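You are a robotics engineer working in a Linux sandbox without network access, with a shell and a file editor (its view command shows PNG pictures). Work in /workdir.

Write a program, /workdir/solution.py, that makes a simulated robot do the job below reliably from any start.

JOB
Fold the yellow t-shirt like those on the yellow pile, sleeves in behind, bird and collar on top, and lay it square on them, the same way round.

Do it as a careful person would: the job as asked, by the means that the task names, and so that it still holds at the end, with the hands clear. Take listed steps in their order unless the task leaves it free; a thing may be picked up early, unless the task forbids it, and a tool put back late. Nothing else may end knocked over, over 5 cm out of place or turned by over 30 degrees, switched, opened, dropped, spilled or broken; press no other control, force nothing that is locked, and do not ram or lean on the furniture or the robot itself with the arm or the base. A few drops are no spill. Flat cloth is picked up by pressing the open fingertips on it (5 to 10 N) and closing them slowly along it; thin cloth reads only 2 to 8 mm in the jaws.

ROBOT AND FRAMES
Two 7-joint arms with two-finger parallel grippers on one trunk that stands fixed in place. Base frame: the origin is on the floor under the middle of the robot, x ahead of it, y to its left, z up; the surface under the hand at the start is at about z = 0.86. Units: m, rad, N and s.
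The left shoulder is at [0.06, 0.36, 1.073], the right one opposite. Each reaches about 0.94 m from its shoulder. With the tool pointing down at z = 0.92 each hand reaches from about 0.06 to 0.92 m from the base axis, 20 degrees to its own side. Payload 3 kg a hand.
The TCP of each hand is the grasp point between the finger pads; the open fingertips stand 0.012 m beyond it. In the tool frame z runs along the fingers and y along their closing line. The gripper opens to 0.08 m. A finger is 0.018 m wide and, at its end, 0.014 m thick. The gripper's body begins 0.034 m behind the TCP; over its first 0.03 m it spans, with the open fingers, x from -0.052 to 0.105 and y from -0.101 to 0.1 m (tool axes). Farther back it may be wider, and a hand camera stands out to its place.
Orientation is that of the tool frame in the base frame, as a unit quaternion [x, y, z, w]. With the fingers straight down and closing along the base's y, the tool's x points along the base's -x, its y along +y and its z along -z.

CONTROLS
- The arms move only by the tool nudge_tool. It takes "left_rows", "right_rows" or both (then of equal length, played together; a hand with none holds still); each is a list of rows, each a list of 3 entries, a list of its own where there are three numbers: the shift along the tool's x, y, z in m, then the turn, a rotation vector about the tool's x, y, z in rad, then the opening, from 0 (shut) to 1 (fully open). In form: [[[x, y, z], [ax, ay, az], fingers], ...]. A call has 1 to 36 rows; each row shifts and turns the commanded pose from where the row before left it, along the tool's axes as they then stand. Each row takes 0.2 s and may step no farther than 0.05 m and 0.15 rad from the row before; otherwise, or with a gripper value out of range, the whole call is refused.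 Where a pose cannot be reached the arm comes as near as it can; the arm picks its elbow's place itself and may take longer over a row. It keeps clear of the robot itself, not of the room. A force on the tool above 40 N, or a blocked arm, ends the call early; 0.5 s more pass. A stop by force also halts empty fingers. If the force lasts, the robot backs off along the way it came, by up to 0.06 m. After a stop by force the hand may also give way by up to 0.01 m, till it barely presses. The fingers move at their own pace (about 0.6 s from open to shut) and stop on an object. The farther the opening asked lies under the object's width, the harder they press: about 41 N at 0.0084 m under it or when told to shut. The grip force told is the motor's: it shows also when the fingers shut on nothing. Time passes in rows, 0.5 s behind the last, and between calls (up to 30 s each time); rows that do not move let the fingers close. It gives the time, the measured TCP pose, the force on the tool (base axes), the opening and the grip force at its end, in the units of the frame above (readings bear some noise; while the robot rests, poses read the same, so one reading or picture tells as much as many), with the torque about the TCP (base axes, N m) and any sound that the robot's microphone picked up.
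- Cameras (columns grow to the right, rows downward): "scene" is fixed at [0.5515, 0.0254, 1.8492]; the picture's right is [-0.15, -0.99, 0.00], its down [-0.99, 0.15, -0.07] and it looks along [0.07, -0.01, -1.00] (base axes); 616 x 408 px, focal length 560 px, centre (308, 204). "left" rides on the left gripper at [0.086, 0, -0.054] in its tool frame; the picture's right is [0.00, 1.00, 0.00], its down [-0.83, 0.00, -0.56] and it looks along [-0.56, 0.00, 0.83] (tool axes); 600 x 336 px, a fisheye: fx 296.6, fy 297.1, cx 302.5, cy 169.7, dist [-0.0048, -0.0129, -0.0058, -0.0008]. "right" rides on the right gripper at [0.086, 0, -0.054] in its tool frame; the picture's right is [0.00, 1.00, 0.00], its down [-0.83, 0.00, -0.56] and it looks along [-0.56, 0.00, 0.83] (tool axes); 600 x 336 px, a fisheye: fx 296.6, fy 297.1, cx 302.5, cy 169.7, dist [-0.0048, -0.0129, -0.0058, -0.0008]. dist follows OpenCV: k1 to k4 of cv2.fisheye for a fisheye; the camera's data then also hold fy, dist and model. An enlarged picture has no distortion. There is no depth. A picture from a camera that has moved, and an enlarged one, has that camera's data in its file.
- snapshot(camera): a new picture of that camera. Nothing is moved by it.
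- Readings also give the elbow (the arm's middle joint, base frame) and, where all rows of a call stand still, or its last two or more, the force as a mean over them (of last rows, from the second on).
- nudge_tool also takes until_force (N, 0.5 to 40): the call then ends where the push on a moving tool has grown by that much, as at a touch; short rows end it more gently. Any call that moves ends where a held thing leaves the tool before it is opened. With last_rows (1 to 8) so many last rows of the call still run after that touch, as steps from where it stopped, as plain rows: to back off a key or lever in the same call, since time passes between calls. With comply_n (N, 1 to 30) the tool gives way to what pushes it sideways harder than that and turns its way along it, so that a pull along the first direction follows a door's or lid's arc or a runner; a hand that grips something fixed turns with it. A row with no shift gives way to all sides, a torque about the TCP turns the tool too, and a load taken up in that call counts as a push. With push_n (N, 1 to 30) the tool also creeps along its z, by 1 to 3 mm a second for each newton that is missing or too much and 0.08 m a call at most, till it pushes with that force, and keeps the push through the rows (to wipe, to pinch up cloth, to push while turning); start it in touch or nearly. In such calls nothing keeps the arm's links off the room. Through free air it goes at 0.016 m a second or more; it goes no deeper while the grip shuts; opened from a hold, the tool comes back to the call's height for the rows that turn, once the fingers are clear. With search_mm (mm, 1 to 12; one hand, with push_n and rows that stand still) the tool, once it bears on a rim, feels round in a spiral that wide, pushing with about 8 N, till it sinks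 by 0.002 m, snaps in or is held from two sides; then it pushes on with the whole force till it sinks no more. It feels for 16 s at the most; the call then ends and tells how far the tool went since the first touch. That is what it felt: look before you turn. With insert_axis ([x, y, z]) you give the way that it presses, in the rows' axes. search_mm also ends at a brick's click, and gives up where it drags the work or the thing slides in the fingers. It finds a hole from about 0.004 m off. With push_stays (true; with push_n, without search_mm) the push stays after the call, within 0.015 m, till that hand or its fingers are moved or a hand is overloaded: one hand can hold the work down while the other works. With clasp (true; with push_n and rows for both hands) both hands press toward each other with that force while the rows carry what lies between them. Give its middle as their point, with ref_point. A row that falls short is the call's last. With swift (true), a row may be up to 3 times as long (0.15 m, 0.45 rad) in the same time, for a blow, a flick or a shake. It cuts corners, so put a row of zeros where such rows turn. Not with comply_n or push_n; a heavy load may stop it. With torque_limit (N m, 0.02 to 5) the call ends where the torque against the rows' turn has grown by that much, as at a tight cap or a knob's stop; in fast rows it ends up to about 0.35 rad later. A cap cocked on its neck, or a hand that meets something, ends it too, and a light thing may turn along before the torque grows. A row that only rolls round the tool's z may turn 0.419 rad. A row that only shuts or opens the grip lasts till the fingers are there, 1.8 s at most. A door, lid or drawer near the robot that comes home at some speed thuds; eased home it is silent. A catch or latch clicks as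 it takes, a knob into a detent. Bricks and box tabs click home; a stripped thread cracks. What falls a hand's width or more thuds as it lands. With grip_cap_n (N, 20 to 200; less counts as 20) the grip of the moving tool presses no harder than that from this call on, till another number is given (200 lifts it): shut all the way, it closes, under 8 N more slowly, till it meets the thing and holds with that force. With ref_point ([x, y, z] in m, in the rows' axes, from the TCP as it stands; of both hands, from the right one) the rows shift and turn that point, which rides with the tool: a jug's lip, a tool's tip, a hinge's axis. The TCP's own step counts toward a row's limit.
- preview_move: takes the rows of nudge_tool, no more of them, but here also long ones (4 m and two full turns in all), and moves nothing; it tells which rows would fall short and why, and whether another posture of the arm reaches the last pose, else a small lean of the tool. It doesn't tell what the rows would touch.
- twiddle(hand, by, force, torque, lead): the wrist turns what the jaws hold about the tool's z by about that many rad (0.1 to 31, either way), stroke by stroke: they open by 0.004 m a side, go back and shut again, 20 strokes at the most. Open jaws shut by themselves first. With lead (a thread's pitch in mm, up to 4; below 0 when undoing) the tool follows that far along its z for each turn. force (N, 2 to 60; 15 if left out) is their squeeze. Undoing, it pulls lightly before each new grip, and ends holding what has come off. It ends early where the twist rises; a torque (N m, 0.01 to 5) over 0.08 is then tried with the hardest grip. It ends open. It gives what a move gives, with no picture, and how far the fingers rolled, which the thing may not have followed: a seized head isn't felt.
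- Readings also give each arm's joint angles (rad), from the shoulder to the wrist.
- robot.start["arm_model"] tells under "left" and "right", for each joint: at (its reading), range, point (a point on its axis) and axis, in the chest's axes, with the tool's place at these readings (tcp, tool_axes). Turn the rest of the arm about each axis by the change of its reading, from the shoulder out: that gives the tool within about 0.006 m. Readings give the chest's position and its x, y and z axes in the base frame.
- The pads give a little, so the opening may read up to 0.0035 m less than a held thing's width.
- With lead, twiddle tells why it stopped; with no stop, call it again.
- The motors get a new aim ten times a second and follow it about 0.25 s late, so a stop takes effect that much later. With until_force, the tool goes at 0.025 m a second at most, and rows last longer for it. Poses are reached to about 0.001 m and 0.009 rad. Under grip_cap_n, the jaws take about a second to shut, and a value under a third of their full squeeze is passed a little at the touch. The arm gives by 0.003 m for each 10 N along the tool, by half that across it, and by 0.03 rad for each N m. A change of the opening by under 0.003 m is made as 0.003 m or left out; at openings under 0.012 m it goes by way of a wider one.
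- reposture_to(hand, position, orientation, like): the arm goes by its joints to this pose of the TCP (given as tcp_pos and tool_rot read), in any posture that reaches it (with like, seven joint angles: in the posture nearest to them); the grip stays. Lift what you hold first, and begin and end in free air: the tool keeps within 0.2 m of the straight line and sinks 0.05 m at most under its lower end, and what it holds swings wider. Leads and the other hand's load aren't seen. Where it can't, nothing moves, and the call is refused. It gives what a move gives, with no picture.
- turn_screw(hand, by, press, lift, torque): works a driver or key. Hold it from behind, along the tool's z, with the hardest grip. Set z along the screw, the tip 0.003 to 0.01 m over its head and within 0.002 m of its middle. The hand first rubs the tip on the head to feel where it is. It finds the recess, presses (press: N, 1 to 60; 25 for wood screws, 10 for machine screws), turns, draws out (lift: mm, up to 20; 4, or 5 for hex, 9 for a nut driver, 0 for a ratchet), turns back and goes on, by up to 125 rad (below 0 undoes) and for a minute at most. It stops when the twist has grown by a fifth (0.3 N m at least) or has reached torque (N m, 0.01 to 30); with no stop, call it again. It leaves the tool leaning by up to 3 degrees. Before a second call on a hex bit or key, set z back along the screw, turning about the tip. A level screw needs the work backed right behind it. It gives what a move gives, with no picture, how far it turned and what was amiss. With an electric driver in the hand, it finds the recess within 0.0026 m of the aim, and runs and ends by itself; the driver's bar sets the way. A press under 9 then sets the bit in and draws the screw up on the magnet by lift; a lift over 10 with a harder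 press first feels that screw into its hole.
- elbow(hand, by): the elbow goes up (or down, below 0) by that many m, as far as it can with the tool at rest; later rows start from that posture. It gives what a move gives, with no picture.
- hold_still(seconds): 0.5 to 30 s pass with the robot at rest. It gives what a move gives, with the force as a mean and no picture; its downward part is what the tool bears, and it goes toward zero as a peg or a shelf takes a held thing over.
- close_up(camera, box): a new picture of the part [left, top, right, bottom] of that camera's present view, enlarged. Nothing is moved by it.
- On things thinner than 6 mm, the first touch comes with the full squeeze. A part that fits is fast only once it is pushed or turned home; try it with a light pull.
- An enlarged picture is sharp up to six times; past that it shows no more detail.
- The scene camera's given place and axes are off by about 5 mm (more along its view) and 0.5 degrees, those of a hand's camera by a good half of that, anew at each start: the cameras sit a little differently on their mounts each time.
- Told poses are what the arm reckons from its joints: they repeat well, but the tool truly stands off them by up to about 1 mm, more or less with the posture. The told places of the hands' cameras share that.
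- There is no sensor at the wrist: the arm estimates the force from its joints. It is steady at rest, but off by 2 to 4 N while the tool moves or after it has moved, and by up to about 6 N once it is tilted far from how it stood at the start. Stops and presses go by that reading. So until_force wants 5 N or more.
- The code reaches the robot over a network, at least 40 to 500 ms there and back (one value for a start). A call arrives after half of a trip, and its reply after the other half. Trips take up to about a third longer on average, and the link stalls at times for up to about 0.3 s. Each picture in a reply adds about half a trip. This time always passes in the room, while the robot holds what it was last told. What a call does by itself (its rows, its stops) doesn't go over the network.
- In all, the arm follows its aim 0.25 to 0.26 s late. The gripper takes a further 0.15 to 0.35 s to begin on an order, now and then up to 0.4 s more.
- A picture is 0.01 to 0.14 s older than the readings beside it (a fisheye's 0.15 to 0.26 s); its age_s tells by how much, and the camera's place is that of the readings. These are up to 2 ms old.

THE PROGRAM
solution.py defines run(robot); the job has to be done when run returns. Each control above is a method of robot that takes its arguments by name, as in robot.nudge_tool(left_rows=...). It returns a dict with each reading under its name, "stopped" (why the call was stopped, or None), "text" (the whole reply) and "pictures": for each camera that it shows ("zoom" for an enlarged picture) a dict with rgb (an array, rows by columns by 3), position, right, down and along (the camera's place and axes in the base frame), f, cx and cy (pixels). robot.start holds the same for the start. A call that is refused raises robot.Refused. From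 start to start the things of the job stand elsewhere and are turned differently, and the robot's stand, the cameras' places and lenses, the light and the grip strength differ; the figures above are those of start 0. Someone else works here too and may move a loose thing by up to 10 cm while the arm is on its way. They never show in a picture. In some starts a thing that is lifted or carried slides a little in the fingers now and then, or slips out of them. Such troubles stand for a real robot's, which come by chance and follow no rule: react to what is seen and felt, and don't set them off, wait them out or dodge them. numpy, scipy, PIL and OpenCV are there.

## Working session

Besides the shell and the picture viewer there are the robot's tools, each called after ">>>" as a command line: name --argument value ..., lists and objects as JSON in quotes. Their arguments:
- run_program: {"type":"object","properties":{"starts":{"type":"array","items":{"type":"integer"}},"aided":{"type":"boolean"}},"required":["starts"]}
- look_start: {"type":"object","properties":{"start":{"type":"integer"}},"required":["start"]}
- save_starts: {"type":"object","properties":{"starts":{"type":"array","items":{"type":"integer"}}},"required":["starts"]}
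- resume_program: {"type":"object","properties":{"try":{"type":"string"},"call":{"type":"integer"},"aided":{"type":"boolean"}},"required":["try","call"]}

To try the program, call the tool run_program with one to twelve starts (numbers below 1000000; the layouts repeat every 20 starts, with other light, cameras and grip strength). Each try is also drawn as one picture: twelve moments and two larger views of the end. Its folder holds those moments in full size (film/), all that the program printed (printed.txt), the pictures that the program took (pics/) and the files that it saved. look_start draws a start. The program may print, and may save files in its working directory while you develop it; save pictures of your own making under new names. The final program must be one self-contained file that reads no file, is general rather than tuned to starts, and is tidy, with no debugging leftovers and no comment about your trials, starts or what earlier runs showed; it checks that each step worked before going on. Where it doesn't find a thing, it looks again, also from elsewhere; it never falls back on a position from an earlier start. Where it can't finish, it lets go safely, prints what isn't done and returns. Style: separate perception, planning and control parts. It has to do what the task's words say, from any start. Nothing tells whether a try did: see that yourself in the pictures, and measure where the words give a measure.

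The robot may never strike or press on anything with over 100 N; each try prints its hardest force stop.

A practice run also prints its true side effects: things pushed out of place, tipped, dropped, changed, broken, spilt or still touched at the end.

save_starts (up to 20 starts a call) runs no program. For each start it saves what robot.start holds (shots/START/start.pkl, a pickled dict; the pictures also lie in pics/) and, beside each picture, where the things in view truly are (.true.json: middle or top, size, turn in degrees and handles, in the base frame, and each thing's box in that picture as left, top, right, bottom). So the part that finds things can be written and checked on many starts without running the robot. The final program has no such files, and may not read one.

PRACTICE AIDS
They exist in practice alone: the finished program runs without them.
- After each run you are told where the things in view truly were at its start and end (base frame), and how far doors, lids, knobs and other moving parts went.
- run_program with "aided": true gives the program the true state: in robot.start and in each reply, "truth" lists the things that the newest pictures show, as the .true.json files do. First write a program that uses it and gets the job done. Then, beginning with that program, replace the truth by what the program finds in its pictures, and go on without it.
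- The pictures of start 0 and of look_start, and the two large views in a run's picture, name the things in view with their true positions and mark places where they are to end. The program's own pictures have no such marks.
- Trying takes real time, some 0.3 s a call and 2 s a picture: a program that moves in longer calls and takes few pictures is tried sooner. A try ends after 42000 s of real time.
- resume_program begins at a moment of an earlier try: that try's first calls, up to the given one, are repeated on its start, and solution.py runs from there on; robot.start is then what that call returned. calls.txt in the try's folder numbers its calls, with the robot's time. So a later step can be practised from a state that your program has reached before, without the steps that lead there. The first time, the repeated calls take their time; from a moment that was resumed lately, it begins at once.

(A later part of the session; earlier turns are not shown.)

View /workdir/runs/003_start0/film.png

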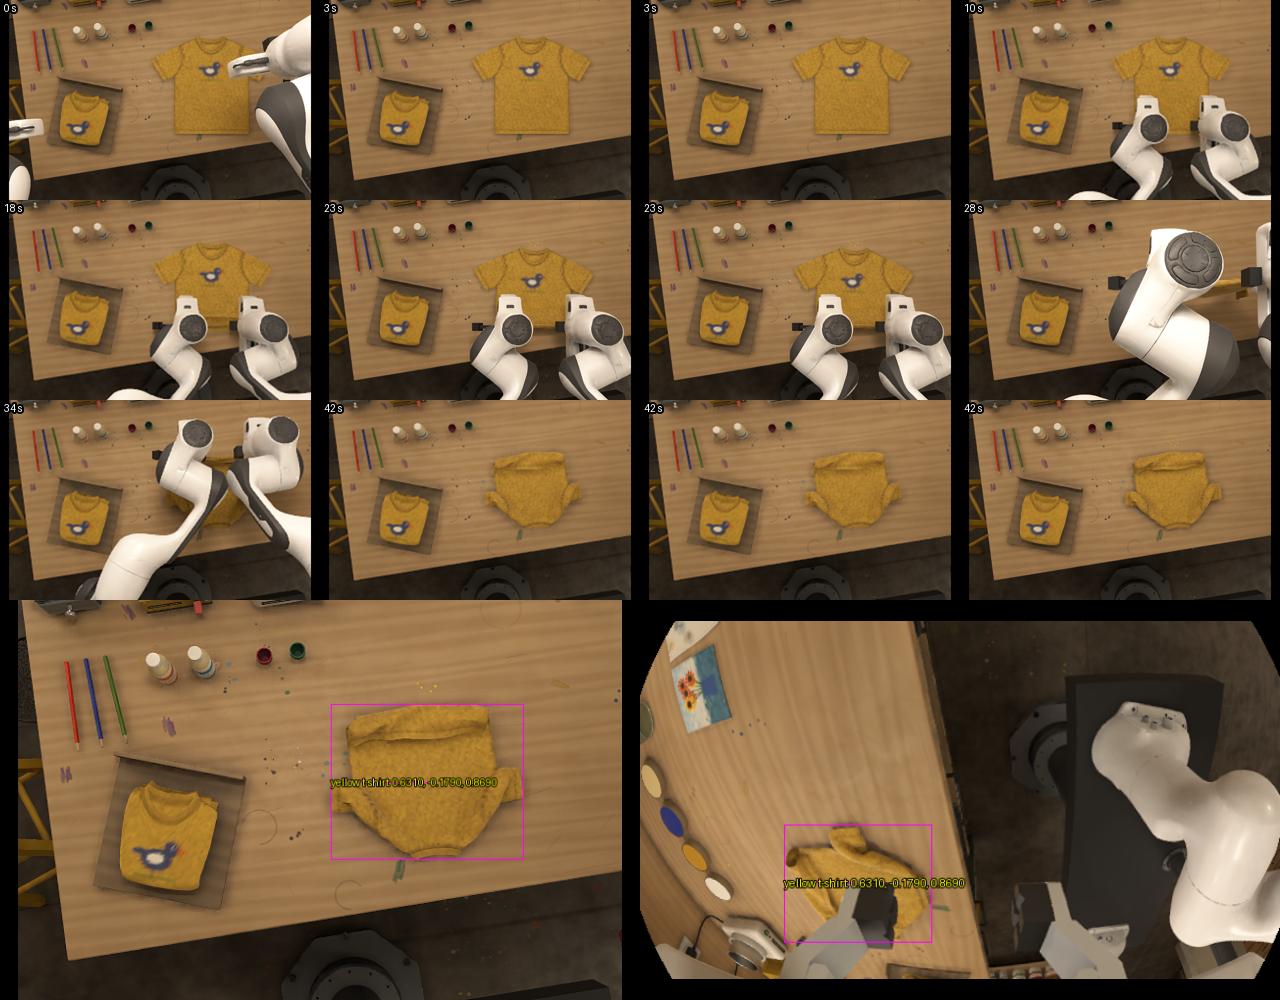

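```bash
cd /workdir/runs/003_start0; ls . film pics; cut -c1-250 printed.txt | head -120; cat calls.txt | cut -c1-200
```

```text
.:
a_clear.png
a_pile.png
a_shirt.png
b_left.png
c_left.png
c_right.png
calls.txt
d_left.png
d_scene.png
e_left.png
e_scene.png
f_scene.png
film
film.png
pics
printed.txt
solution.py

film:
00_0s.png
01_3s.png
02_3s.png
03_10s.png
04_18s.png
05_23s.png
06_23s.png
07_28s.png
08_34s.png
09_42s.png
10_42s.png
11_42s.png

pics:
000_left.json
000_left.png
000_right.json
000_right.png
000_scene.json
000_scene.png
002_scene.json
002_scene.png
003_zoom.json
003_zoom.png
004_zoom.json
004_zoom.png
007_left.json
007_left.png
011_left.json
011_left.png
012_right.json
012_right.png
014_left.json
014_left.png
015_scene.json
015_scene.png
017_left.json
017_left.png
018_scene.json
018_scene.png
024_zoom.json
024_zoom.png
<class 'list'>
[park] t=3.0 real=8 stop=None
     left [0.3496, 0.5492, 1.1994] F [1.0, 1.4, 0.1] w 0.0799 0.0
     right [0.3485, -0.5506, 1.2007] F [-0.5, -1.4, -0.6] w 0.0799 0.1
t: 3.0
left_tcp_pos: [0.3496, 0.5492, 1.1994]
left_tool_rot: [0.002, 1.0, 0.0, 0.001]
left_wrist_force: [1.0, 1.4, 0.1]
left_torque: [-0.15, 0.14, -0.04]
left_gripper_width: 0.0799
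left_grip_force: 0.0
left_joint angles: [-0.241, -0.702, -0.246, 2.365, -0.157, 1.464, -0.417]
left_elbow: [-0.084, 0.345, 1.3661]
right_tcp_pos: [0.3485, -0.5506, 1.2007]
right_tool_rot: [-0.001, 1.0, 0.001, 0.001]
right_wrist_force: [-0.5, -1.4, -0.6]
right_torque: [0.29, 0.05, -0.06]
right_gripper_width: 0.0799
right_grip_force: 0.1
right_joint angles: [-0.166, -0.717, -0.302, 2.361, -0.194, 1.477, -0.379]
right_elbow: [-0.0901, -0.3597, 1.3629]
left joints allow a turn about the tool's z of: [4.189, -3.84]
right joints allow a turn about the tool's z of: [3.84, -4.189]
chest position: [0.0, 0.0001, 1.073]
chest axes: [[1.0, 0.0, -0.0001], [0.0, 1.0, 0.0], [0.0001, 0.0, 1.0]]
[]
a_clear {'name': 'yellow t-shirt', 'centre': [0.642, -0.18, 0.862], 'corners': [[0.441, -0.284, 0.865], [0.696, -0.401, 0.863], [0.762, 0.012, 0.863], [0.484, -0.018, 0.862]], 'top_z': 0.869, 'own_corners': [[0.484, -0.018, 0.862], [0.441, -0.284, 0.
a_pile {'name': 'yellow t-shirt', 'centre': [0.642, -0.18, 0.862], 'corners': [[0.441, -0.284, 0.865], [0.696, -0.401, 0.863], [0.762, 0.012, 0.863], [0.484, -0.018, 0.862]], 'top_z': 0.869, 'own_corners': [[0.484, -0.018, 0.862], [0.441, -0.284, 0.8
a_shirt {'name': 'yellow t-shirt', 'centre': [0.642, -0.18, 0.862], 'corners': [[0.441, -0.284, 0.865], [0.696, -0.401, 0.863], [0.762, 0.012, 0.863], [0.484, -0.018, 0.862]], 'top_z': 0.869, 'own_corners': [[0.484, -0.018, 0.862], [0.441, -0.284, 0.
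[above] t=10.3 real=30 stop=None
     left [0.5096, -0.0563, 0.8848] F [0.5, 1.4, -0.1] w 0.0399 0.1
     right [0.477, -0.2552, 0.8842] F [0.8, -1.3, 1.0] w 0.0399 0.1
b_left {'name': 'yellow t-shirt', 'centre': [0.642, -0.18, 0.862], 'corners': [[0.441, -0.284, 0.865], [0.696, -0.401, 0.863], [0.762, 0.012, 0.863], [0.484, -0.018, 0.862]], 'top_z': 0.868, 'own_corners': [[0.484, -0.018, 0.862], [0.441, -0.284, 0.8
[press] t=13.6 real=60 stop=None
     left [0.5098, -0.0567, 0.8751] F [-1.1, 3.0, 7.3] w 0.0403 0.4
     right [0.4769, -0.255, 0.8747] F [-0.3, -2.1, 4.8] w 0.0399 0.1
t: 13.6
left_tcp_pos: [0.5098, -0.0567, 0.8751]
left_tool_rot: [0.761, 0.649, 0.001, 0.001]
left_wrist_force: [-1.1, 3.0, 7.3]
left_mean force: [-0.54, 2.13, 4.23]
left_torque: [0.03, 0.02, 0.01]
left_gripper_width: 0.0403
left_grip_force: 0.4
left_joint angles: [0.496, 0.469, 0.26, 1.977, -0.18, 0.714, -0.864]
left_elbow: [0.238, 0.2391, 1.3189]
right_tcp_pos: [0.4769, -0.255, 0.8747]
right_tool_rot: [-0.646, 0.763, 0.0, -0.004]
right_wrist_force: [-0.3, -2.1, 4.8]
right_mean force: [0.29, -1.83, 2.19]
right_torque: [0.3, -0.03, 0.01]
right_gripper_width: 0.0399
right_grip_force: 0.1
right_joint angles: [0.429, 0.037, -0.18, 2.628, 0.01, 0.483, -1.166]
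right_elbow: [0.1512, -0.3352, 1.386]
left joints allow a turn about the tool's z of: [3.316, -3.316]
right joints allow a turn about the tool's z of: [3.142, -2.443]
chest position: [-0.0003, 0.0001, 1.073]
chest axes: [[1.0, 0.0, 0.0002], [0.0, 1.0, 0.0], [-0.0002, 0.0, 1.0]]
[close] t=18.4 real=165 stop=None
     left [0.5099, -0.0568, 0.8751] F [0.1, 1.4, 6.8] w 0.0033 40.8
     right [0.4775, -0.2544, 0.8749] F [-0.1, -0.2, 5.5] w 0.0033 41.7
t: 18.4
left_tcp_pos: [0.5099, -0.0568, 0.8751]
left_tool_rot: [0.761, 0.649, 0.0, 0.002]
left_wrist_force: [0.1, 1.4, 6.8]
left_mean force: [-0.11, 2.32, 6.77]
left_torque: [-0.16, -0.09, 0.1]
left_gripper_width: 0.0033
left_grip_force: 40.8
left_joint angles: [0.494, 0.469, 0.262, 1.981, -0.178, 0.709, -0.866]
left_elbow: [0.2378, 0.2399, 1.3189]
right_tcp_pos: [0.4775, -0.2544, 0.8749]
right_tool_rot: [-0.646, 0.763, -0.002, 0.002]
right_wrist_force: [-0.1, -0.2, 5.5]
right_mean force: [-0.69, -1.94, 6.66]
right_torque: [0.31, -0.01, -0.05]
right_gripper_width: 0.0033
right_grip_force: 41.7
right_joint angles: [0.428, 0.035, -0.178, 2.635, 0.012, 0.466, -1.166]
right_elbow: [0.1499, -0.3352, 1.3858]
left joints allow a turn about the tool's z of: [3.316, -3.316]
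right joints allow a turn about the tool's z of: [3.142, -2.443]
chest position: [-0.0003, 0.0002, 1.073]
chest axes: [[1.0, 0.0, 0.0002], [0.0, 1.0, -0.0001], [-0.0002, 0.0001, 1.0]]
c_left {'name': 'yellow t-shirt', 'centre': [0.625, -0.18, 0.863], 'corners': [[0.46, -0.285, 0.866], [0.671, -0.4, 0.862], [0.745, 0.011, 0.863], [0.501, -0.027, 0.864]], 'top_z': 0.883, 'own_corners': [[0.494, -0.031, 0.871], [0.46, -0.285, 0.866],
c_right {'name': 'yellow t-shirt', 'centre': [0.625, -0.18, 0.863], 'corners': [[0.46, -0.285, 0.866], [0.671, -0.4, 0.862], [0.745, 0.011, 0.863], [0.501, -0.027, 0.864]], 'top_z': 0.883, 'own_corners': [[0.494, -0.031, 0.871], [0.46, -0.285, 0.866]
[lift] t=21.7 real=247 stop=None
     left [0.5082, -0.0563, 0.9466] F [-1.0, 0.7, -1.2] w 0.0033 41.0
     right [0.4763, -0.255, 0.9464] F [-0.4, -0.3, -0.6] w 0.0033 41.3
d_left {'name': 'yellow t-shirt', 'centre': [0.609, -0.181, 0.88], 'corners': [[0.458, -0.284, 0.929], [0.647, -0.401, 0.863], [0.728, 0.008, 0.863], [0.488, -0.035, 0.93]], 'top_z': 0.955, 'own_corners': [[0.488, -0.035, 0.93], [0.458, -0.284, 0.929
d_scene {'name': 'yellow t-shirt', 'centre': [0.609, -0.181, 0.88], 'corners': [[0.458, -0.284, 0.929], [0.647, -0.401, 0.863], [0.728, 0.008, 0.863], [0.488, -0.035, 0.93]], 'top_z': 0.955, 'own_corners': [[0.488, -0.035, 0.93], [0.458, -0.284, 0.92
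[lift] t=26.9 real=350 stop=None
     left [0.5994, -0.0726, 1.2562] F [0.6, 0.7, 1.0] w 0.0033 41.0
     right [0.5763, -0.2702, 1.2796] F [-0.5, 1.0, 1.0] w 0.0033 41.1
e_left {'name': 'yellow t-shirt', 'centre': [0.588, -0.189, 1.116], 'corners': [[0.545, -0.331, 1.04], [0.614, -0.339, 1.028], [0.627, -0.054, 0.988], [0.577, -0.027, 1.003]], 'top_z': 1.287, 'own_corners': [[0.58, -0.053, 1.239], [0.558, -0.298, 1.2
e_scene {'name': 'yellow t-shirt', 'centre': [0.588, -0.19, 1.116], 'corners': [[0.546, -0.333, 1.041], [0.614, -0.342, 1.029], [0.621, -0.051, 0.987], [0.568, -0.031, 1.004]], 'top_z': 1.287, 'own_corners': [[0.58, -0.053, 1.239], [0.558, -0.298, 1.
[lay] t=33.6 real=457 stop=None
     left [0.7217, -0.0916, 0.9606] F [0.3, 2.0, -0.3] w 0.0033 40.8
     right [0.7028, -0.2908, 0.945] F [0.8, -1.1, 0.8] w 0.0033 41.1
t: 33.6
left_tcp_pos: [0.7217, -0.0916, 0.9606]
left_tool_rot: [0.761, 0.649, -0.001, 0.001]
left_wrist_force: [0.3, 2.0, -0.3]
left_torque: [0.04, -0.09, 0.03]
left_gripper_width: 0.0033
left_grip_force: 40.8
left_joint angles: [0.545, 1.19, 0.194, 0.464, -0.18, 1.494, -1.098]
left_elbow: [0.3279, 0.1791, 1.115]
left hand out of reach, approached as far as the arm can: row 20 (row 20: the arm is stretched; short by 0.022 m and 0.0 rad)
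right_tcp_pos: [0.7028, -0.2908, 0.945]
right_tool_rot: [-0.646, 0.763, 0.001, -0.001]
right_wrist_force: [0.8, -1.1, 0.8]
right_torque: [0.3, 0.16, 0.0]
right_gripper_width: 0.0033
right_grip_force: 41.1
right_joint angles: [0.318, 0.442, -0.234, 1.808, 0.127, 0.909, -1.379]
right_elbow: [0.2631, -0.313, 1.3241]
left joints allow a turn about the tool's z of: [2.618, -3.142]
right joints allow a turn about the tool's z of: [1.222, -2.443]
1 3.0 s nudge_tool
2 3.4 s snapshot
3 4.2 s close_up
4 4.9 s close_up
5 10.3 s nudge_tool
6 10.8 s snapshot
7 13.6 s nudge_tool
8 18.4 s nudge_tool
9 18.8 s snapshot
10 19.6 s snapshot
11 21.7 s nudge_tool
12 22.1 s snapshot
13 22.8 s snapshot
14 26.9 s nudge_tool
15 27.3 s snapshot
16 28.1 s snapshot
17 33.6 s nudge_tool
18 35.9 s nudge_tool
19 41.6 s nudge_tool
20 42.0 s close_up
```

```bash
cd /workdir; cat > dev/mont.py <<'EOF'
import sys
from PIL import Image, ImageDraw
def mont(files,out='/tmp/m.png',cols=3,w=600):
    ims=[Image.open(f).convert('RGB') for f in files]
    ims=[i.resize((w,int(i.height*w/i.width)),Image.LANCZOS) for i in ims]
    rows=[ims[i:i+cols] for i in range(0,len(ims),cols)]
    H=sum(max(i.height for i in r) for r in rows)
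    M=Image.new('RGB',(w*cols,H)); y=0; k=0
    for r in rows:
        for j,i in enumerate(r):
            M.paste(i,(j*w,y)); ImageDraw.Draw(M).text((j*w+3,y+3),'/'.join(files[k].split('/')[-2:]),fill=(0,255,255)); k+=1
        y+=max(i.height for i in r)
    M.save(out)
if __name__=='__main__': mont(sys.argv[3:],cols=int(sys.argv[1]),w=int(sys.argv[2]))
EOF
cd runs/003_start0; python3 ../../dev/mont.py 3 600 a_pile.png a_shirt.png f_scene.png b_left.png c_left.png c_right.png d_left.png e_left.png e_scene.png; python3 -c "
from PIL import Image
print(Image.open('a_pile.png').size,Image.open('a_shirt.png').size)"; cat pics/003_zoom.json
```

```text
(616, 408) (616, 408)
{"position": [0.5515, 0.0254, 1.8492], "right": [-0.149, -0.9888, 0.0], "down": [-0.9864, 0.1486, -0.0696], "along": [0.0688, -0.0104, -0.9976], "f": 1203.6, "cx": 625.8, "cy": 137.4, "age_s": 0.025}
```

View /tmp/m.png

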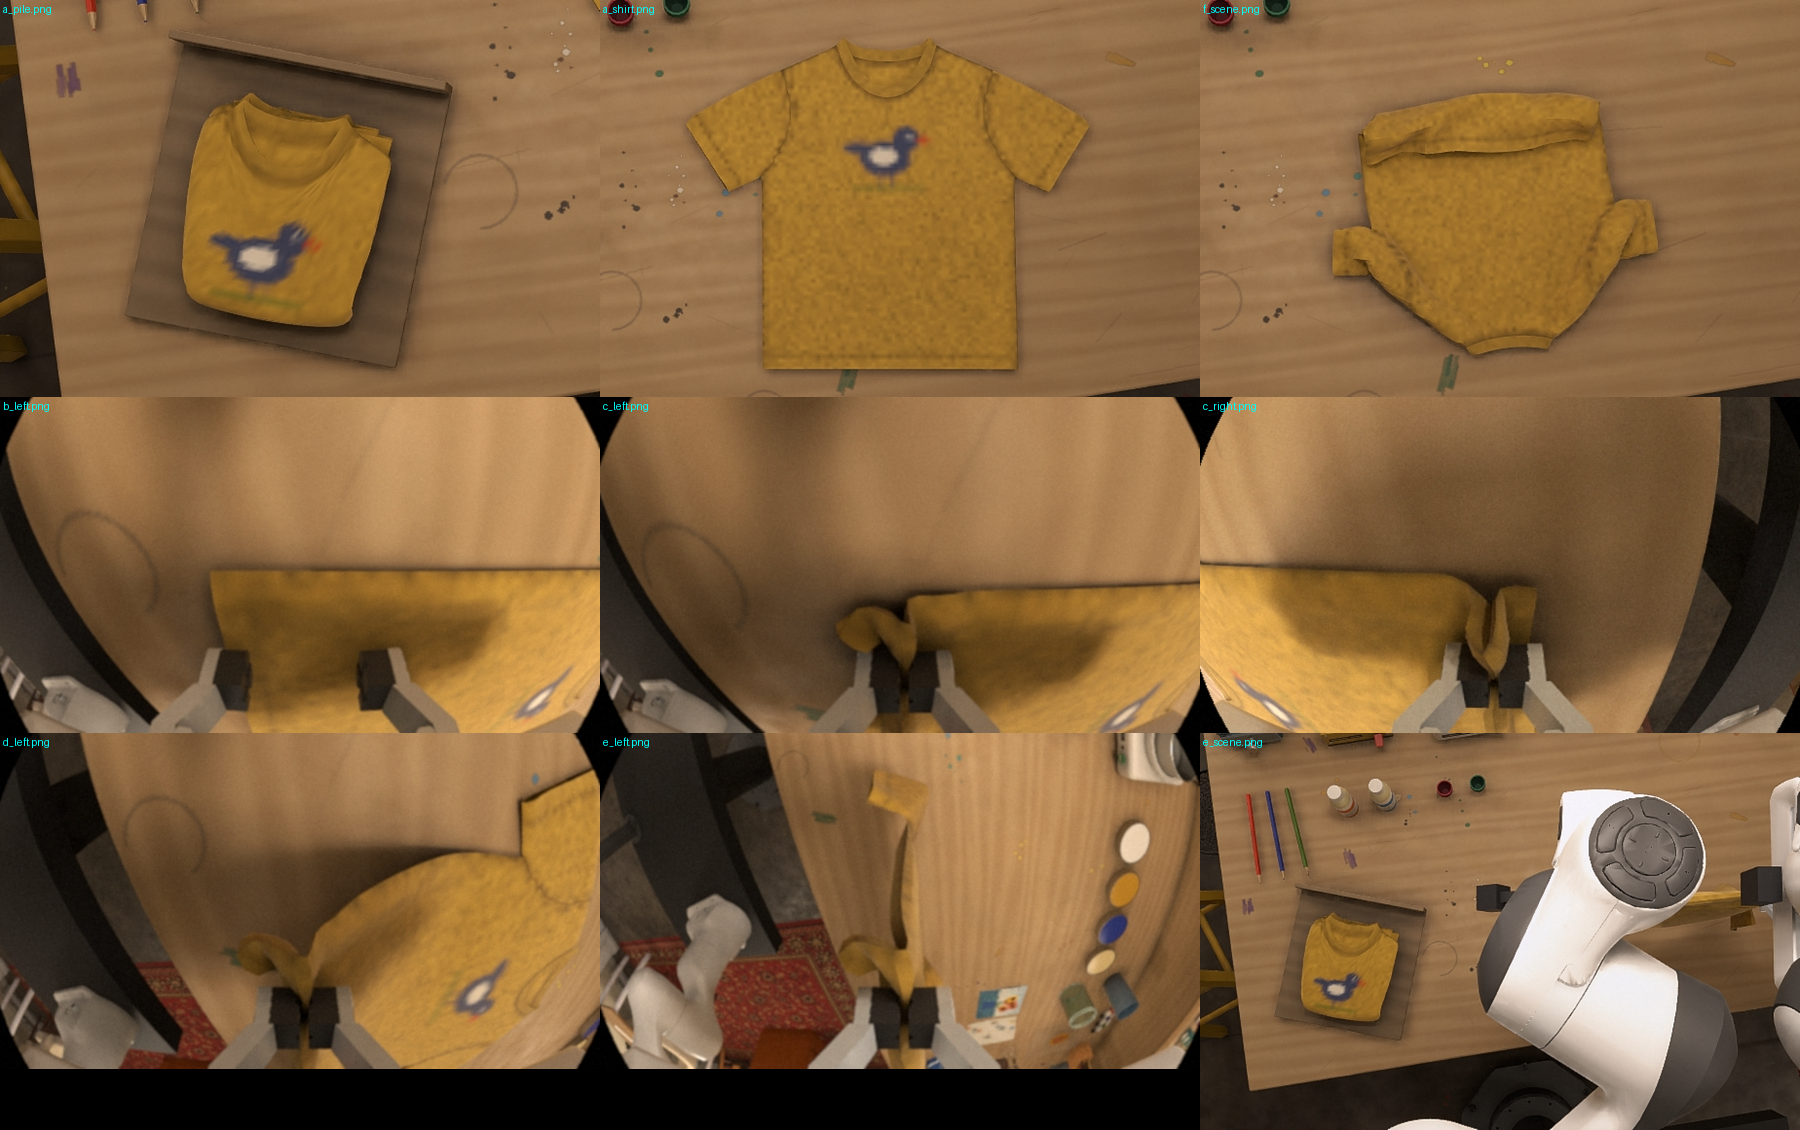

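```bash
cd /workdir; cat > dev/lib1.py <<'EOF'
import time, json, pickle
import numpy as np, cv2
from scipy.spatial.transform import Rotation as Rot
from PIL import Image
TABLE=0.86
HANDS=('left','right')
Z=np.array([0,0,1.0])
def unit(a): return np.array([np.cos(a),np.sin(a),0.0])
def down(yaw, tilt=None):
    R=Rot.from_euler('z',yaw)*Rot.from_quat([0,1,0,0])
    if tilt is not None: R=Rot.from_rotvec(tilt)*R
    return R
def project(p,P):
    d=np.asarray(P,float)-p['position']
    x,y,z=d@p['right'],d@p['down'],d@p['along']
    if p.get('model')=='fisheye':
        r=np.hypot(x,y)+1e-9; th=np.arctan2(r,z); k=p['dist']
        td=th*(1+k[0]*th**2+k[1]*th**4+k[2]*th**6+k[3]*th**8)
        td=np.where(th<1.25,td,9)
        return p['cx']+p['f']*td*x/r,p['cy']+p['fy']*td*y/r
    return p['cx']+p['f']*x/z,p['cy']+p['f']*y/z
def ortho(p,z=0.863,x=(0.92,0.38),y=(0.5,-0.5),res=0.001):
    X,Y=np.meshgrid(np.arange(x[0],x[1],-res),np.arange(y[0],y[1],-res),indexing='ij')
    u,v=project(p,np.stack([X,Y,np.full_like(X,z)],-1))
    return cv2.remap(np.ascontiguousarray(p['rgb']),u.astype('f4'),v.astype('f4'),cv2.INTER_LINEAR)
class Bot:
    def __init__(s,robot):
        s.r=robot; s.last=robot.start; s.t0=time.time()
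        s.open={h:min(1,robot.start[h+'_gripper_width']/0.08) for h in HANDS}
        for h in HANDS:
            if robot.start[h+'_grip_force']>10: s.open[h]=0.0
        s.truth=robot.start.get('truth')
    def pose(s,h): return np.array(s.last[h+'_tcp_pos']),Rot.from_quat(s.last[h+'_tool_rot'])
    def log(s,tag):
        l=s.last
        print('[%s] t=%.1f real=%.0f stop=%s'%(tag,l['t'],time.time()-s.t0,l.get('stopped')),*['%s %s Fz%.1f w%.4f'%(h[0],np.round(l[h+'_tcp_pos'],3).tolist(),l[h+'_wrist_force'][2],l[h+'_gripper_width']) for h in HANDS])
    def notes(s):
        for ln in s.last['text'].split('\n'):
            if not ln.startswith(('t:','left_','right_','chest','left joints allow','right joints allow')): print('    NOTE',ln)
    def call(s,**kw):
        s.last=s.r.nudge_tool(**kw); s.notes(); return s.last
    def play(s,tr,tag='',**kw):
        n=len(next(iter(tr.values())))
        rows={}
        for h,ps in tr.items():
            p,R=s.pose(h); rr=[]
            for q,Q,o in ps:
                rr.append([R.inv().apply(q-p).tolist(),(R.inv()*Q).as_rotvec().tolist(),float(o)]); p,R=q,Q
            rows[h]=rr; s.open[h]=ps[-1][2]
        for i in range(0,n,36):
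            s.call(**{h+'_rows':rows[h][i:i+36] for h in rows},**kw)
            if s.last['stopped']: break
        s.log(tag)
        err=max(np.linalg.norm(s.pose(h)[0]-tr[h][-1][0]) for h in tr)
        if err>0.006: print('    ERR',round(err,3),{h:np.round(tr[h][-1][0],3).tolist() for h in tr})
        return err
    def go(s,way,step=0.045,turn=0.14,tag='',**kw):
        """way: {hand:[(pos,R or None,open or None),...]}"""
        cur={h:(*s.pose(h),s.open[h]) for h in way}; tr={h:[] for h in way}
        for k in range(len(next(iter(way.values())))):
            nx={}
            for h in way:
                p,R,o=way[h][k]
                nx[h]=(cur[h][0] if p is None else np.array(p,float),cur[h][1] if R is None else R,cur[h][2] if o is None else o)
            st=step[k] if isinstance(step,(list,tuple)) else step
            n=max(1,*[int(np.ceil(max(np.linalg.norm(nx[h][0]-cur[h][0])/st,(cur[h][1].inv()*nx[h][1]).magnitude()/turn))) for h in way])
            for h in way:
                rv=(cur[h][1].inv()*nx[h][1]).as_rotvec()
                for i in range(1,n+1):
                    tr[h].append((cur[h][0]+(nx[h][0]-cur[h][0])*i/n,cur[h][1]*Rot.from_rotvec(rv*i/n),nx[h][2]))
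            cur=nx
        return s.play(tr,tag,**kw)
    def snap(s,name,cam='scene',box=None,top=False):
        r=s.r.snapshot(camera=cam) if box is None else s.r.close_up(camera=cam,box=box)
        p=next(iter(r['pictures'].values()))
        Image.fromarray(p['rgb']).save(name+'.png')
        if top: Image.fromarray(ortho(p)).save(name+'_top.png')
        if 'truth' in r:
            s.truth=r['truth']; t=s.shirt()
            if t and top: print('   ',name,t['own_corners'],'neck',t['neck'],'top',t['top_z'],t['lies_open'])
        return p
    def shirt(s):
        return next((t for t in s.truth if t['name']=='yellow t-shirt'),None)
    def pinch(s,P,R,o=0.4,force=7,z=0.882,above=0.95,tag='pinch'):
        e=s.go({h:[([*P[h][:2],above],R[h],o),([*P[h][:2],z],None,None)] for h in P},step=[0.045,0.03],tag=tag+' above')
        if e>0.01: raise SystemExit
        ops=[o]*5+list(np.linspace(o,0,6)[1:])
        s.call(**{h+'_rows':[[[0,0,0],[0,0,0],float(k)] for k in ops] for h in P},push_n=force); s.log(tag)
        for h in P: s.open[h]=0
    def look(s,name):
        s.go({'left':[([0.47,0.2,1.2],down(0),1)],'right':[([0.47,-0.17,1.2],down(0),1)]},tag='look')
        s.snap(name+'_r','right',top=True)
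EOF
cat > dev/e2.py <<'EOF'
def run(robot):
    try: main(robot)
    except SystemExit: print('abort')
def main(robot):
    b=Bot(robot)
    sh=b.shirt()
    c=np.array(sh['own_corners']); hm=(c[0]+c[1])/2; u=np.array(sh['neck'])-hm; u[2]=0; u/=np.linalg.norm(u)
    far=u[0]>0; a=u if far else -u; yaw=np.arctan2(a[1],a[0]); v=unit(yaw+np.pi/2)
    variant={0.4826:'i',0.4643:'i',0.5259:'ii',0.5423:'ii'}[robot.start['left_tcp_pos'][0]]
    print(variant,far)
    hem=hm+0.02*u+0.081*v; sho=hm+0.315*u+0.081*v
    P={'left':hem if far else sho,'right':sho if far else hem}
    b.pinch(P,{h:down(yaw) for h in HANDS})
    b.snap('a_l','left'); b.snap('a_r','right')
    half=0.295/2; c0=(hem+sho)/2
    def line(cx,cy,z,ang,o=None):
        return {'left':(np.array([cx,cy,z])-half*unit(ang),down(ang),o),'right':(np.array([cx,cy,z])+half*unit(ang),down(ang),o)}
    def seq(L): return {h:[l[h] for l in L] for h in HANDS}
    E=-np.pi/2; yc=-0.15
    x0=0.44 if variant=='i' else 0.66
    L=[line(c0[0]-0.005,c0[1],0.93,yaw),line(c0[0]-0.03,-0.13,1.08,yaw-0.1)]
    for k in np.linspace(0,1,5)[1:]: L.append(line(c0[0]-0.04+(x0-c0[0]+0.04)*k,-0.13+(yc+0.13)*k,1.16+0.02*k if k>0.3 else 1.15,yaw-0.1+(E-yaw+0.1)*k))
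    b.go(seq(L),step=[0.02,0.035,0.04,0.04,0.04,0.04],tag='lift')
    b.snap('b_l','left'); b.snap('b_r','right')
    if variant=='i':
        L=[line(0.68,yc,0.905,E),line(0.72,yc,0.885,E),line(0.73,yc,0.882,E)]; s=1
    else:
        L=[line(0.70,yc,1.145,E),line(0.48,yc,0.91,E),line(0.45,yc,0.885,E)]; s=-1
    b.go(seq(L),step=[0.03,0.03,0.02],tag='lay')
    b.snap('c_l','left'); b.snap('c_r','right')
    xe=L[-1]['left'][0][0]
    b.go(seq([line(xe,yc,0.884,E,0.4)]*4+[line(xe+s*0.02,yc,0.91,E),line(xe+s*0.02,yc,0.98,E)]),step=0.02,tag='release')
    b.look('d'); b.snap('d_s',top=True)
    if variant=='i' and far:
        for lean in (0,0.2):
          for gap in (0.2,0.16,0.14,0.12,0.10):
            b.go({'left':[([0.52,0.1+gap/2,1.05],down(-np.pi/2,[-lean,0,0]),0.4)],'right':[([0.52,0.1-gap/2,1.05],down(np.pi/2,[lean,0,0]),0.4)]},tag='gap %.2f %.2f'%(gap,lean))
EOF
cat dev/lib1.py dev/e2.py > solution.py; python3 -c "import solution"
```

```text
(no output)
```

>>> run_program --starts '[3,1,5,8]' --aided true

```text
start 3: the program ran to its end; ended at 4 s after 1 calls; force stops 0; side effects: none; picture: runs/004_start3/film.png
truly, at the start (base frame, m): yellow t-shirt middle [0.642, -0.18, 0.862], its own corners (two of the hem, then the upper outer ends) [[0.452, -0.056, 0.862], [0.469, -0.325, 0.865], [0.743, -0.383, 0.863], [0.717, 0.034, 0.863]], the middle of its top edge [0.803, -0.17, 0.862], 100% lying open; folded yellow t-shirt middle [0.591, 0.313, 0.898], turned -102.0 degrees; folded yellow t-shirt middle [0.599, 0.307, 0.878], turned -104.0 degrees; shirt pile board middle [0.602, 0.316, 0.881], turned -103.0 degrees
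truly, at the end (base frame, m): yellow t-shirt middle [0.642, -0.18, 0.862], its own corners (two of the hem, then the upper outer ends) [[0.452, -0.056, 0.862], [0.469, -0.325, 0.865], [0.743, -0.383, 0.863], [0.717, 0.034, 0.863]], the middle of its top edge [0.803, -0.17, 0.862], 100% lying open; airbrush colour cup middle [0.88, 0.01, 0.876], turned 90.0 degrees; airbrush colour cup middle [0.88, 0.07, 0.876], turned 90.0 degrees; ultrasonic run key middle [0.971, -0.042, 0.89], slid to -0.0 (shut 0.0, open 0.004); painting bench top left drawer middle [0.777, -0.22, 0.73], slid to 0.0 (shut 0.0, open 0.601); separated paint bottle middle [0.88, 0.18, 0.908], turned 90.0 degrees; open gesso tin middle [1.04, -0.21, 0.871], turned 90.0 degrees; ultrasonic cleaner middle [1.06, 0.0, 0.897], turned -90.0 degrees; ultrasonic tank middle [1.07, 0.0, 0.945], turned 90.0 degrees; paint shaker switch middle [0.988, 0.174, 0.886], turned to -0.0 degrees (shut 0.0, open 36.0); separated paint bottle middle [0.88, 0.25, 0.908], turned 90.0 degrees; open ochre paint tin middle [1.04, -0.32, 0.871], turned 90.0 degrees; painting bench bottom left drawer middle [0.777, -0.22, 0.612], slid to 0.0 (shut 0.0, open 0.601); folded yellow t-shirt middle [0.591, 0.313, 0.898], turned -102.0 degrees; folded yellow t-shirt middle [0.599, 0.307, 0.878], turned -104.0 degrees; shirt pile board middle [0.602, 0.316, 0.881], turned -103.0 degrees
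truly, parts that move: ultrasonic run key slides from 0 (shut) to 4 (open) mm: -0 at the start, -0 to -0 on the way, -0 at the end; painting bench top left drawer slides from 0 (shut) to 601 (open) mm: 0 at the start, 0 to 0 on the way, 0 at the end; painting bench bottom left drawer slides from 0 (shut) to 601 (open) mm: 0 at the start, 0 to 0 on the way, 0 at the end; painting bench top far left drawer slides from 0 (shut) to 601 (open) mm: 0 at the start, 0 to 0 on the way, 0 at the end; paint shaker switch turns from 0 (shut) to 36 (open) degrees: -0 at the start, -0 to -0 on the way, -0 at the end
i True
    NOTE left hand out of reach, approached as far as the arm can: row 9 (row 9: the arm would meet the other arm; short by 0.025 m and 0.0 rad)
[pinch above] t=3.4 real=8 stop=None l [0.476, -0.054, 0.989] Fz0.2 w0.0319 r [0.746, -0.098, 0.977] Fz-0.2 w0.0319
    ERR 0.12 {'left': [0.476, -0.108, 0.882], 'right': [0.77, -0.091, 0.882]}
abort

start 1: the program ran to its end; ended at 3 s after 1 calls; force stops 0; side effects: none; picture: runs/004_start1/film.png
truly, at the start (base frame, m): yellow t-shirt middle [0.635, -0.18, 0.862], its own corners (two of the hem, then the upper outer ends) [[0.819, -0.313, 0.862], [0.816, -0.043, 0.865], [0.545, 0.028, 0.863], [0.55, -0.39, 0.863]], the middle of its top edge [0.474, -0.182, 0.862], 100% lying open; folded yellow t-shirt middle [0.591, 0.331, 0.898], turned -85.0 degrees; folded yellow t-shirt middle [0.6, 0.338, 0.878], turned -88.0 degrees; shirt pile board middle [0.6, 0.337, 0.881], turned -86.0 degrees; airbrush colour cup middle [0.88, 0.01, 0.876], turned 90.0 degrees; painting bench top left drawer middle [0.777, -0.22, 0.73], slid to 0.0 (shut 0.0, open 0.601)
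truly, at the end (base frame, m): yellow t-shirt middle [0.635, -0.18, 0.862], its own corners (two of the hem, then the upper outer ends) [[0.819, -0.313, 0.862], [0.816, -0.043, 0.865], [0.545, 0.028, 0.863], [0.55, -0.39, 0.863]], the middle of its top edge [0.474, -0.182, 0.862], 100% lying open; airbrush colour cup middle [0.88, 0.01, 0.876], turned 90.0 degrees; ultrasonic run key middle [0.971, -0.042, 0.89], slid to -0.0 (shut 0.0, open 0.004); airbrush colour cup middle [0.88, 0.07, 0.876], turned 90.0 degrees; painting bench top left drawer middle [0.777, -0.22, 0.73], slid to 0.0 (shut 0.0, open 0.601); open gesso tin middle [1.04, -0.21, 0.871], turned 90.0 degrees; separated paint bottle middle [0.88, 0.18, 0.908], turned 90.0 degrees; ultrasonic cleaner middle [1.06, 0.0, 0.897], turned -90.0 degrees; ultrasonic tank middle [1.07, 0.0, 0.945], turned 90.0 degrees; open ochre paint tin middle [1.04, -0.32, 0.871], turned 90.0 degrees; paint shaker switch middle [0.988, 0.174, 0.886], turned to -0.0 degrees (shut 0.0, open 36.0); painting bench bottom left drawer middle [0.777, -0.22, 0.612], slid to 0.0 (shut 0.0, open 0.601); separated paint bottle middle [0.88, 0.25, 0.908], turned 90.0 degrees; folded yellow t-shirt middle [0.591, 0.331, 0.898], turned -85.0 degrees; painting bench top far left drawer middle [0.777, 0.241, 0.73], slid to 0.0 (shut 0.0, open 0.601); folded yellow t-shirt middle [0.6, 0.338, 0.878], turned -88.0 degrees
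truly, parts that move: painting bench top left drawer slides from 0 (shut) to 601 (open) mm: 0 at the start, 0 to 0 on the way, 0 at the end; ultrasonic run key slides from 0 (shut) to 4 (open) mm: -0 at the start, -0 to -0 on the way, -0 at the end; painting bench bottom left drawer slides from 0 (shut) to 601 (open) mm: 0 at the start, 0 to 0 on the way, 0 at the end; painting bench top far left drawer slides from 0 (shut) to 601 (open) mm: 0 at the start, 0 to 0 on the way, 0 at the end; paint shaker cup turns from 0 (shut) to 360 (open) degrees: -0 at the start, -0 to -0 on the way, -0 at the end; paint shaker switch turns from 0 (shut) to 36 (open) degrees: -0 at the start, -0 to -0 on the way, -0 at the end
i False
    NOTE left hand out of reach, approached as far as the arm can: row 10 (row 10: the arm would meet the other arm; short by 0.006 m and 0.0 rad)
[pinch above] t=2.7 real=7 stop=None l [0.498, -0.063, 0.979] Fz-1.5 w0.0320 r [0.777, -0.103, 0.965] Fz0.6 w0.0317
    ERR 0.104 {'left': [0.502, -0.101, 0.882], 'right': [0.797, -0.097, 0.882]}
abort

start 5: the program ran to its end; ended at 3 s after 1 calls; force stops 0; side effects: none; picture: runs/004_start5/film.png
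truly, at the start (base frame, m): yellow t-shirt middle [0.642, -0.18, 0.862], its own corners (two of the hem, then the upper outer ends) [[0.456, -0.051, 0.862], [0.465, -0.32, 0.865], [0.737, -0.386, 0.863], [0.723, 0.032, 0.863]], the middle of its top edge [0.803, -0.174, 0.862], 100% lying open; folded yellow t-shirt middle [0.582, 0.248, 0.898], turned -69.0 degrees; folded yellow t-shirt middle [0.589, 0.26, 0.878], turned -72.0 degrees; shirt pile board middle [0.59, 0.256, 0.881], turned -71.0 degrees
truly, at the end (base frame, m): yellow t-shirt middle [0.642, -0.18, 0.862], its own corners (two of the hem, then the upper outer ends) [[0.456, -0.051, 0.862], [0.465, -0.32, 0.865], [0.737, -0.386, 0.863], [0.723, 0.032, 0.863]], the middle of its top edge [0.803, -0.174, 0.862], 100% lying open; airbrush colour cup middle [0.88, 0.01, 0.876], turned 90.0 degrees; airbrush colour cup middle [0.88, 0.07, 0.876], turned 90.0 degrees; ultrasonic run key middle [0.971, -0.042, 0.89], slid to -0.0 (shut 0.0, open 0.004); separated paint bottle middle [0.88, 0.18, 0.908], turned 90.0 degrees; folded yellow t-shirt middle [0.582, 0.248, 0.898], turned -69.0 degrees; open gesso tin middle [1.04, -0.21, 0.871], turned 90.0 degrees; ultrasonic cleaner middle [1.06, 0.0, 0.897], turned -90.0 degrees; ultrasonic tank middle [1.07, 0.0, 0.945], turned 90.0 degrees; folded yellow t-shirt middle [0.589, 0.26, 0.878], turned -72.0 degrees; shirt pile board middle [0.59, 0.256, 0.881], turned -71.0 degrees; paint shaker switch middle [0.988, 0.174, 0.886], turned to -0.0 degrees (shut 0.0, open 36.0); separated paint bottle middle [0.88, 0.25, 0.908], turned 90.0 degrees; open ochre paint tin middle [1.04, -0.32, 0.871], turned 90.0 degrees; paint shaker cup middle [1.07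, 0.21, 0.956], turned to -0.0 degrees (shut 0.0, open 360.0); paint shaker middle [1.07, 0.21, 0.897], turned -90.0 degrees
truly, parts that move: ultrasonic run key slides from 0 (shut) to 4 (open) mm: -0 at the start, -0 to -0 on the way, -0 at the end; paint shaker switch turns from 0 (shut) to 36 (open) degrees: -0 at the start, -0 to -0 on the way, -0 at the end; paint shaker cup turns from 0 (shut) to 360 (open) degrees: -0 at the start, -0 to -0 on the way, -0 at the end
ii True
    NOTE left hand out of reach, approached as far as the arm can: row 11 (row 11: the arm would meet the other arm; short by 0.028 m and 0.0 rad)
[pinch above] t=2.9 real=7 stop=None l [0.484, -0.045, 0.988] Fz-1.2 w0.0319 r [0.75, -0.095, 0.965] Fz1.7 w0.0321
    ERR 0.122 {'left': [0.478, -0.104, 0.882], 'right': [0.773, -0.094, 0.882]}
abort

start 8: the program ran to its end; ended at 26 s after 14 calls; force stops 0; side effects: none; picture: runs/004_start8/film.png
truly, at the start (base frame, m): yellow t-shirt middle [0.635, -0.179, 0.862], its own corners (two of the hem, then the upper outer ends) [[0.793, -0.342, 0.862], [0.837, -0.076, 0.865], [0.583, 0.041, 0.863], [0.514, -0.371, 0.863]], the middle of its top edge [0.476, -0.153, 0.862], 100% lying open; folded yellow t-shirt middle [0.598, 0.319, 0.898], turned -80.0 degrees; folded yellow t-shirt middle [0.607, 0.33, 0.878], turned -83.0 degrees; shirt pile board middle [0.608, 0.326, 0.881], turned -81.0 degrees; blunt pencil middle [0.851, 0.35, 0.864], turned -84.0 degrees; blunt pencil middle [0.851, 0.39, 0.864], turned -87.0 degrees; blunt pencil middle [0.851, 0.43, 0.864], turned -90.0 degrees; separated paint bottle middle [0.88, 0.25, 0.908], turned 90.0 degrees
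truly, at the end (base frame, m): yellow t-shirt middle [0.535, -0.135, 0.865], its own corners (two of the hem, then the upper outer ends) [[0.631, -0.315, 0.862], [0.492, -0.314, 0.873], [0.562, -0.047, 0.869], [0.655, -0.06, 0.861]], the middle of its top edge [0.514, 0.023, 0.862], 75% lying open; folded yellow t-shirt middle [0.598, 0.319, 0.898], turned -80.0 degrees; folded yellow t-shirt middle [0.607, 0.33, 0.878], turned -83.0 degrees; shirt pile board middle [0.608, 0.326, 0.881], turned -81.0 degrees
truly, parts that move: ultrasonic run key slides from 0 (shut) to 4 (open) mm: -0 at the start, -0 to -0 on the way, -0 at the end; paint shaker switch turns from 0 (shut) to 36 (open) degrees: -0 at the start, -0 to -0 on the way, -0 at the end
ii False
[pinch above] t=3.4 real=10 stop=None l [0.517, -0.078, 0.882] Fz2.0 w0.0316 r [0.808, -0.126, 0.883] Fz0.0 w0.0316
[pinch] t=8.1 real=92 stop=None l [0.517, -0.078, 0.874] Fz8.0 w0.0031 r [0.809, -0.125, 0.874] Fz6.4 w0.0039
[lift] t=13.7 real=197 stop=None l [0.661, -0.003, 1.178] Fz1.0 w0.0031 r [0.661, -0.296, 1.177] Fz0.4 w0.0035
[lay] t=18.3 real=312 stop=None l [0.45, -0.001, 0.884] Fz3.2 w0.0031 r [0.451, -0.298, 0.884] Fz1.3 w0.0035
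[release] t=21.8 real=356 stop=None l [0.43, -0.002, 0.98] Fz0.5 w0.0320 r [0.43, -0.298, 0.981] Fz-0.1 w0.0316
[look] t=24.9 real=362 stop=None l [0.471, 0.201, 1.2] Fz0.5 w0.0800 r [0.47, -0.17, 1.2] Fz-0.3 w0.0800
    d_r [[0.631, -0.315, 0.862], [0.492, -0.314, 0.873], [0.562, -0.047, 0.869], [0.655, -0.06, 0.861]] neck [0.514, 0.023, 0.862] top 0.882 0.75
    d_s [[0.631, -0.315, 0.862], [0.492, -0.314, 0.873], [0.562, -0.047, 0.869], [0.655, -0.06, 0.861]] neck [0.514, 0.023, 0.862] top 0.882 0.75
```

```bash
cd /workdir/runs/004_start8; python3 ../../dev/mont.py 3 600 a_l.png a_r.png b_l.png b_r.png c_l.png c_r.png d_r.png d_r_top.png d_s_top.png; ls -la --time-style=full-iso ../004_start*/printed.txt ../004_start*/solution.py
```

```text
-rw-r--r-- 1 agent agent  357 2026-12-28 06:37:20.568654479 +0000 ../004_start1/printed.txt
-rw-r--r-- 1 agent agent 6889 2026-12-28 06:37:12.520262382 +0000 ../004_start1/solution.py
-rw-r--r-- 1 agent agent  352 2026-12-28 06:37:21.469365563 +0000 ../004_start3/printed.txt
-rw-r--r-- 1 agent agent 6889 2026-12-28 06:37:12.316340456 +0000 ../004_start3/solution.py
-rw-r--r-- 1 agent agent  356 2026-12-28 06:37:21.530449127 +0000 ../004_start5/printed.txt
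-rw-r--r-- 1 agent agent 6889 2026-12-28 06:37:13.213018298 +0000 ../004_start5/solution.py
-rw-r--r-- 1 agent agent  964 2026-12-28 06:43:20.757004976 +0000 ../004_start8/printed.txt
-rw-r--r-- 1 agent agent 6889 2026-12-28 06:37:12.564989447 +0000 ../004_start8/solution.py
```

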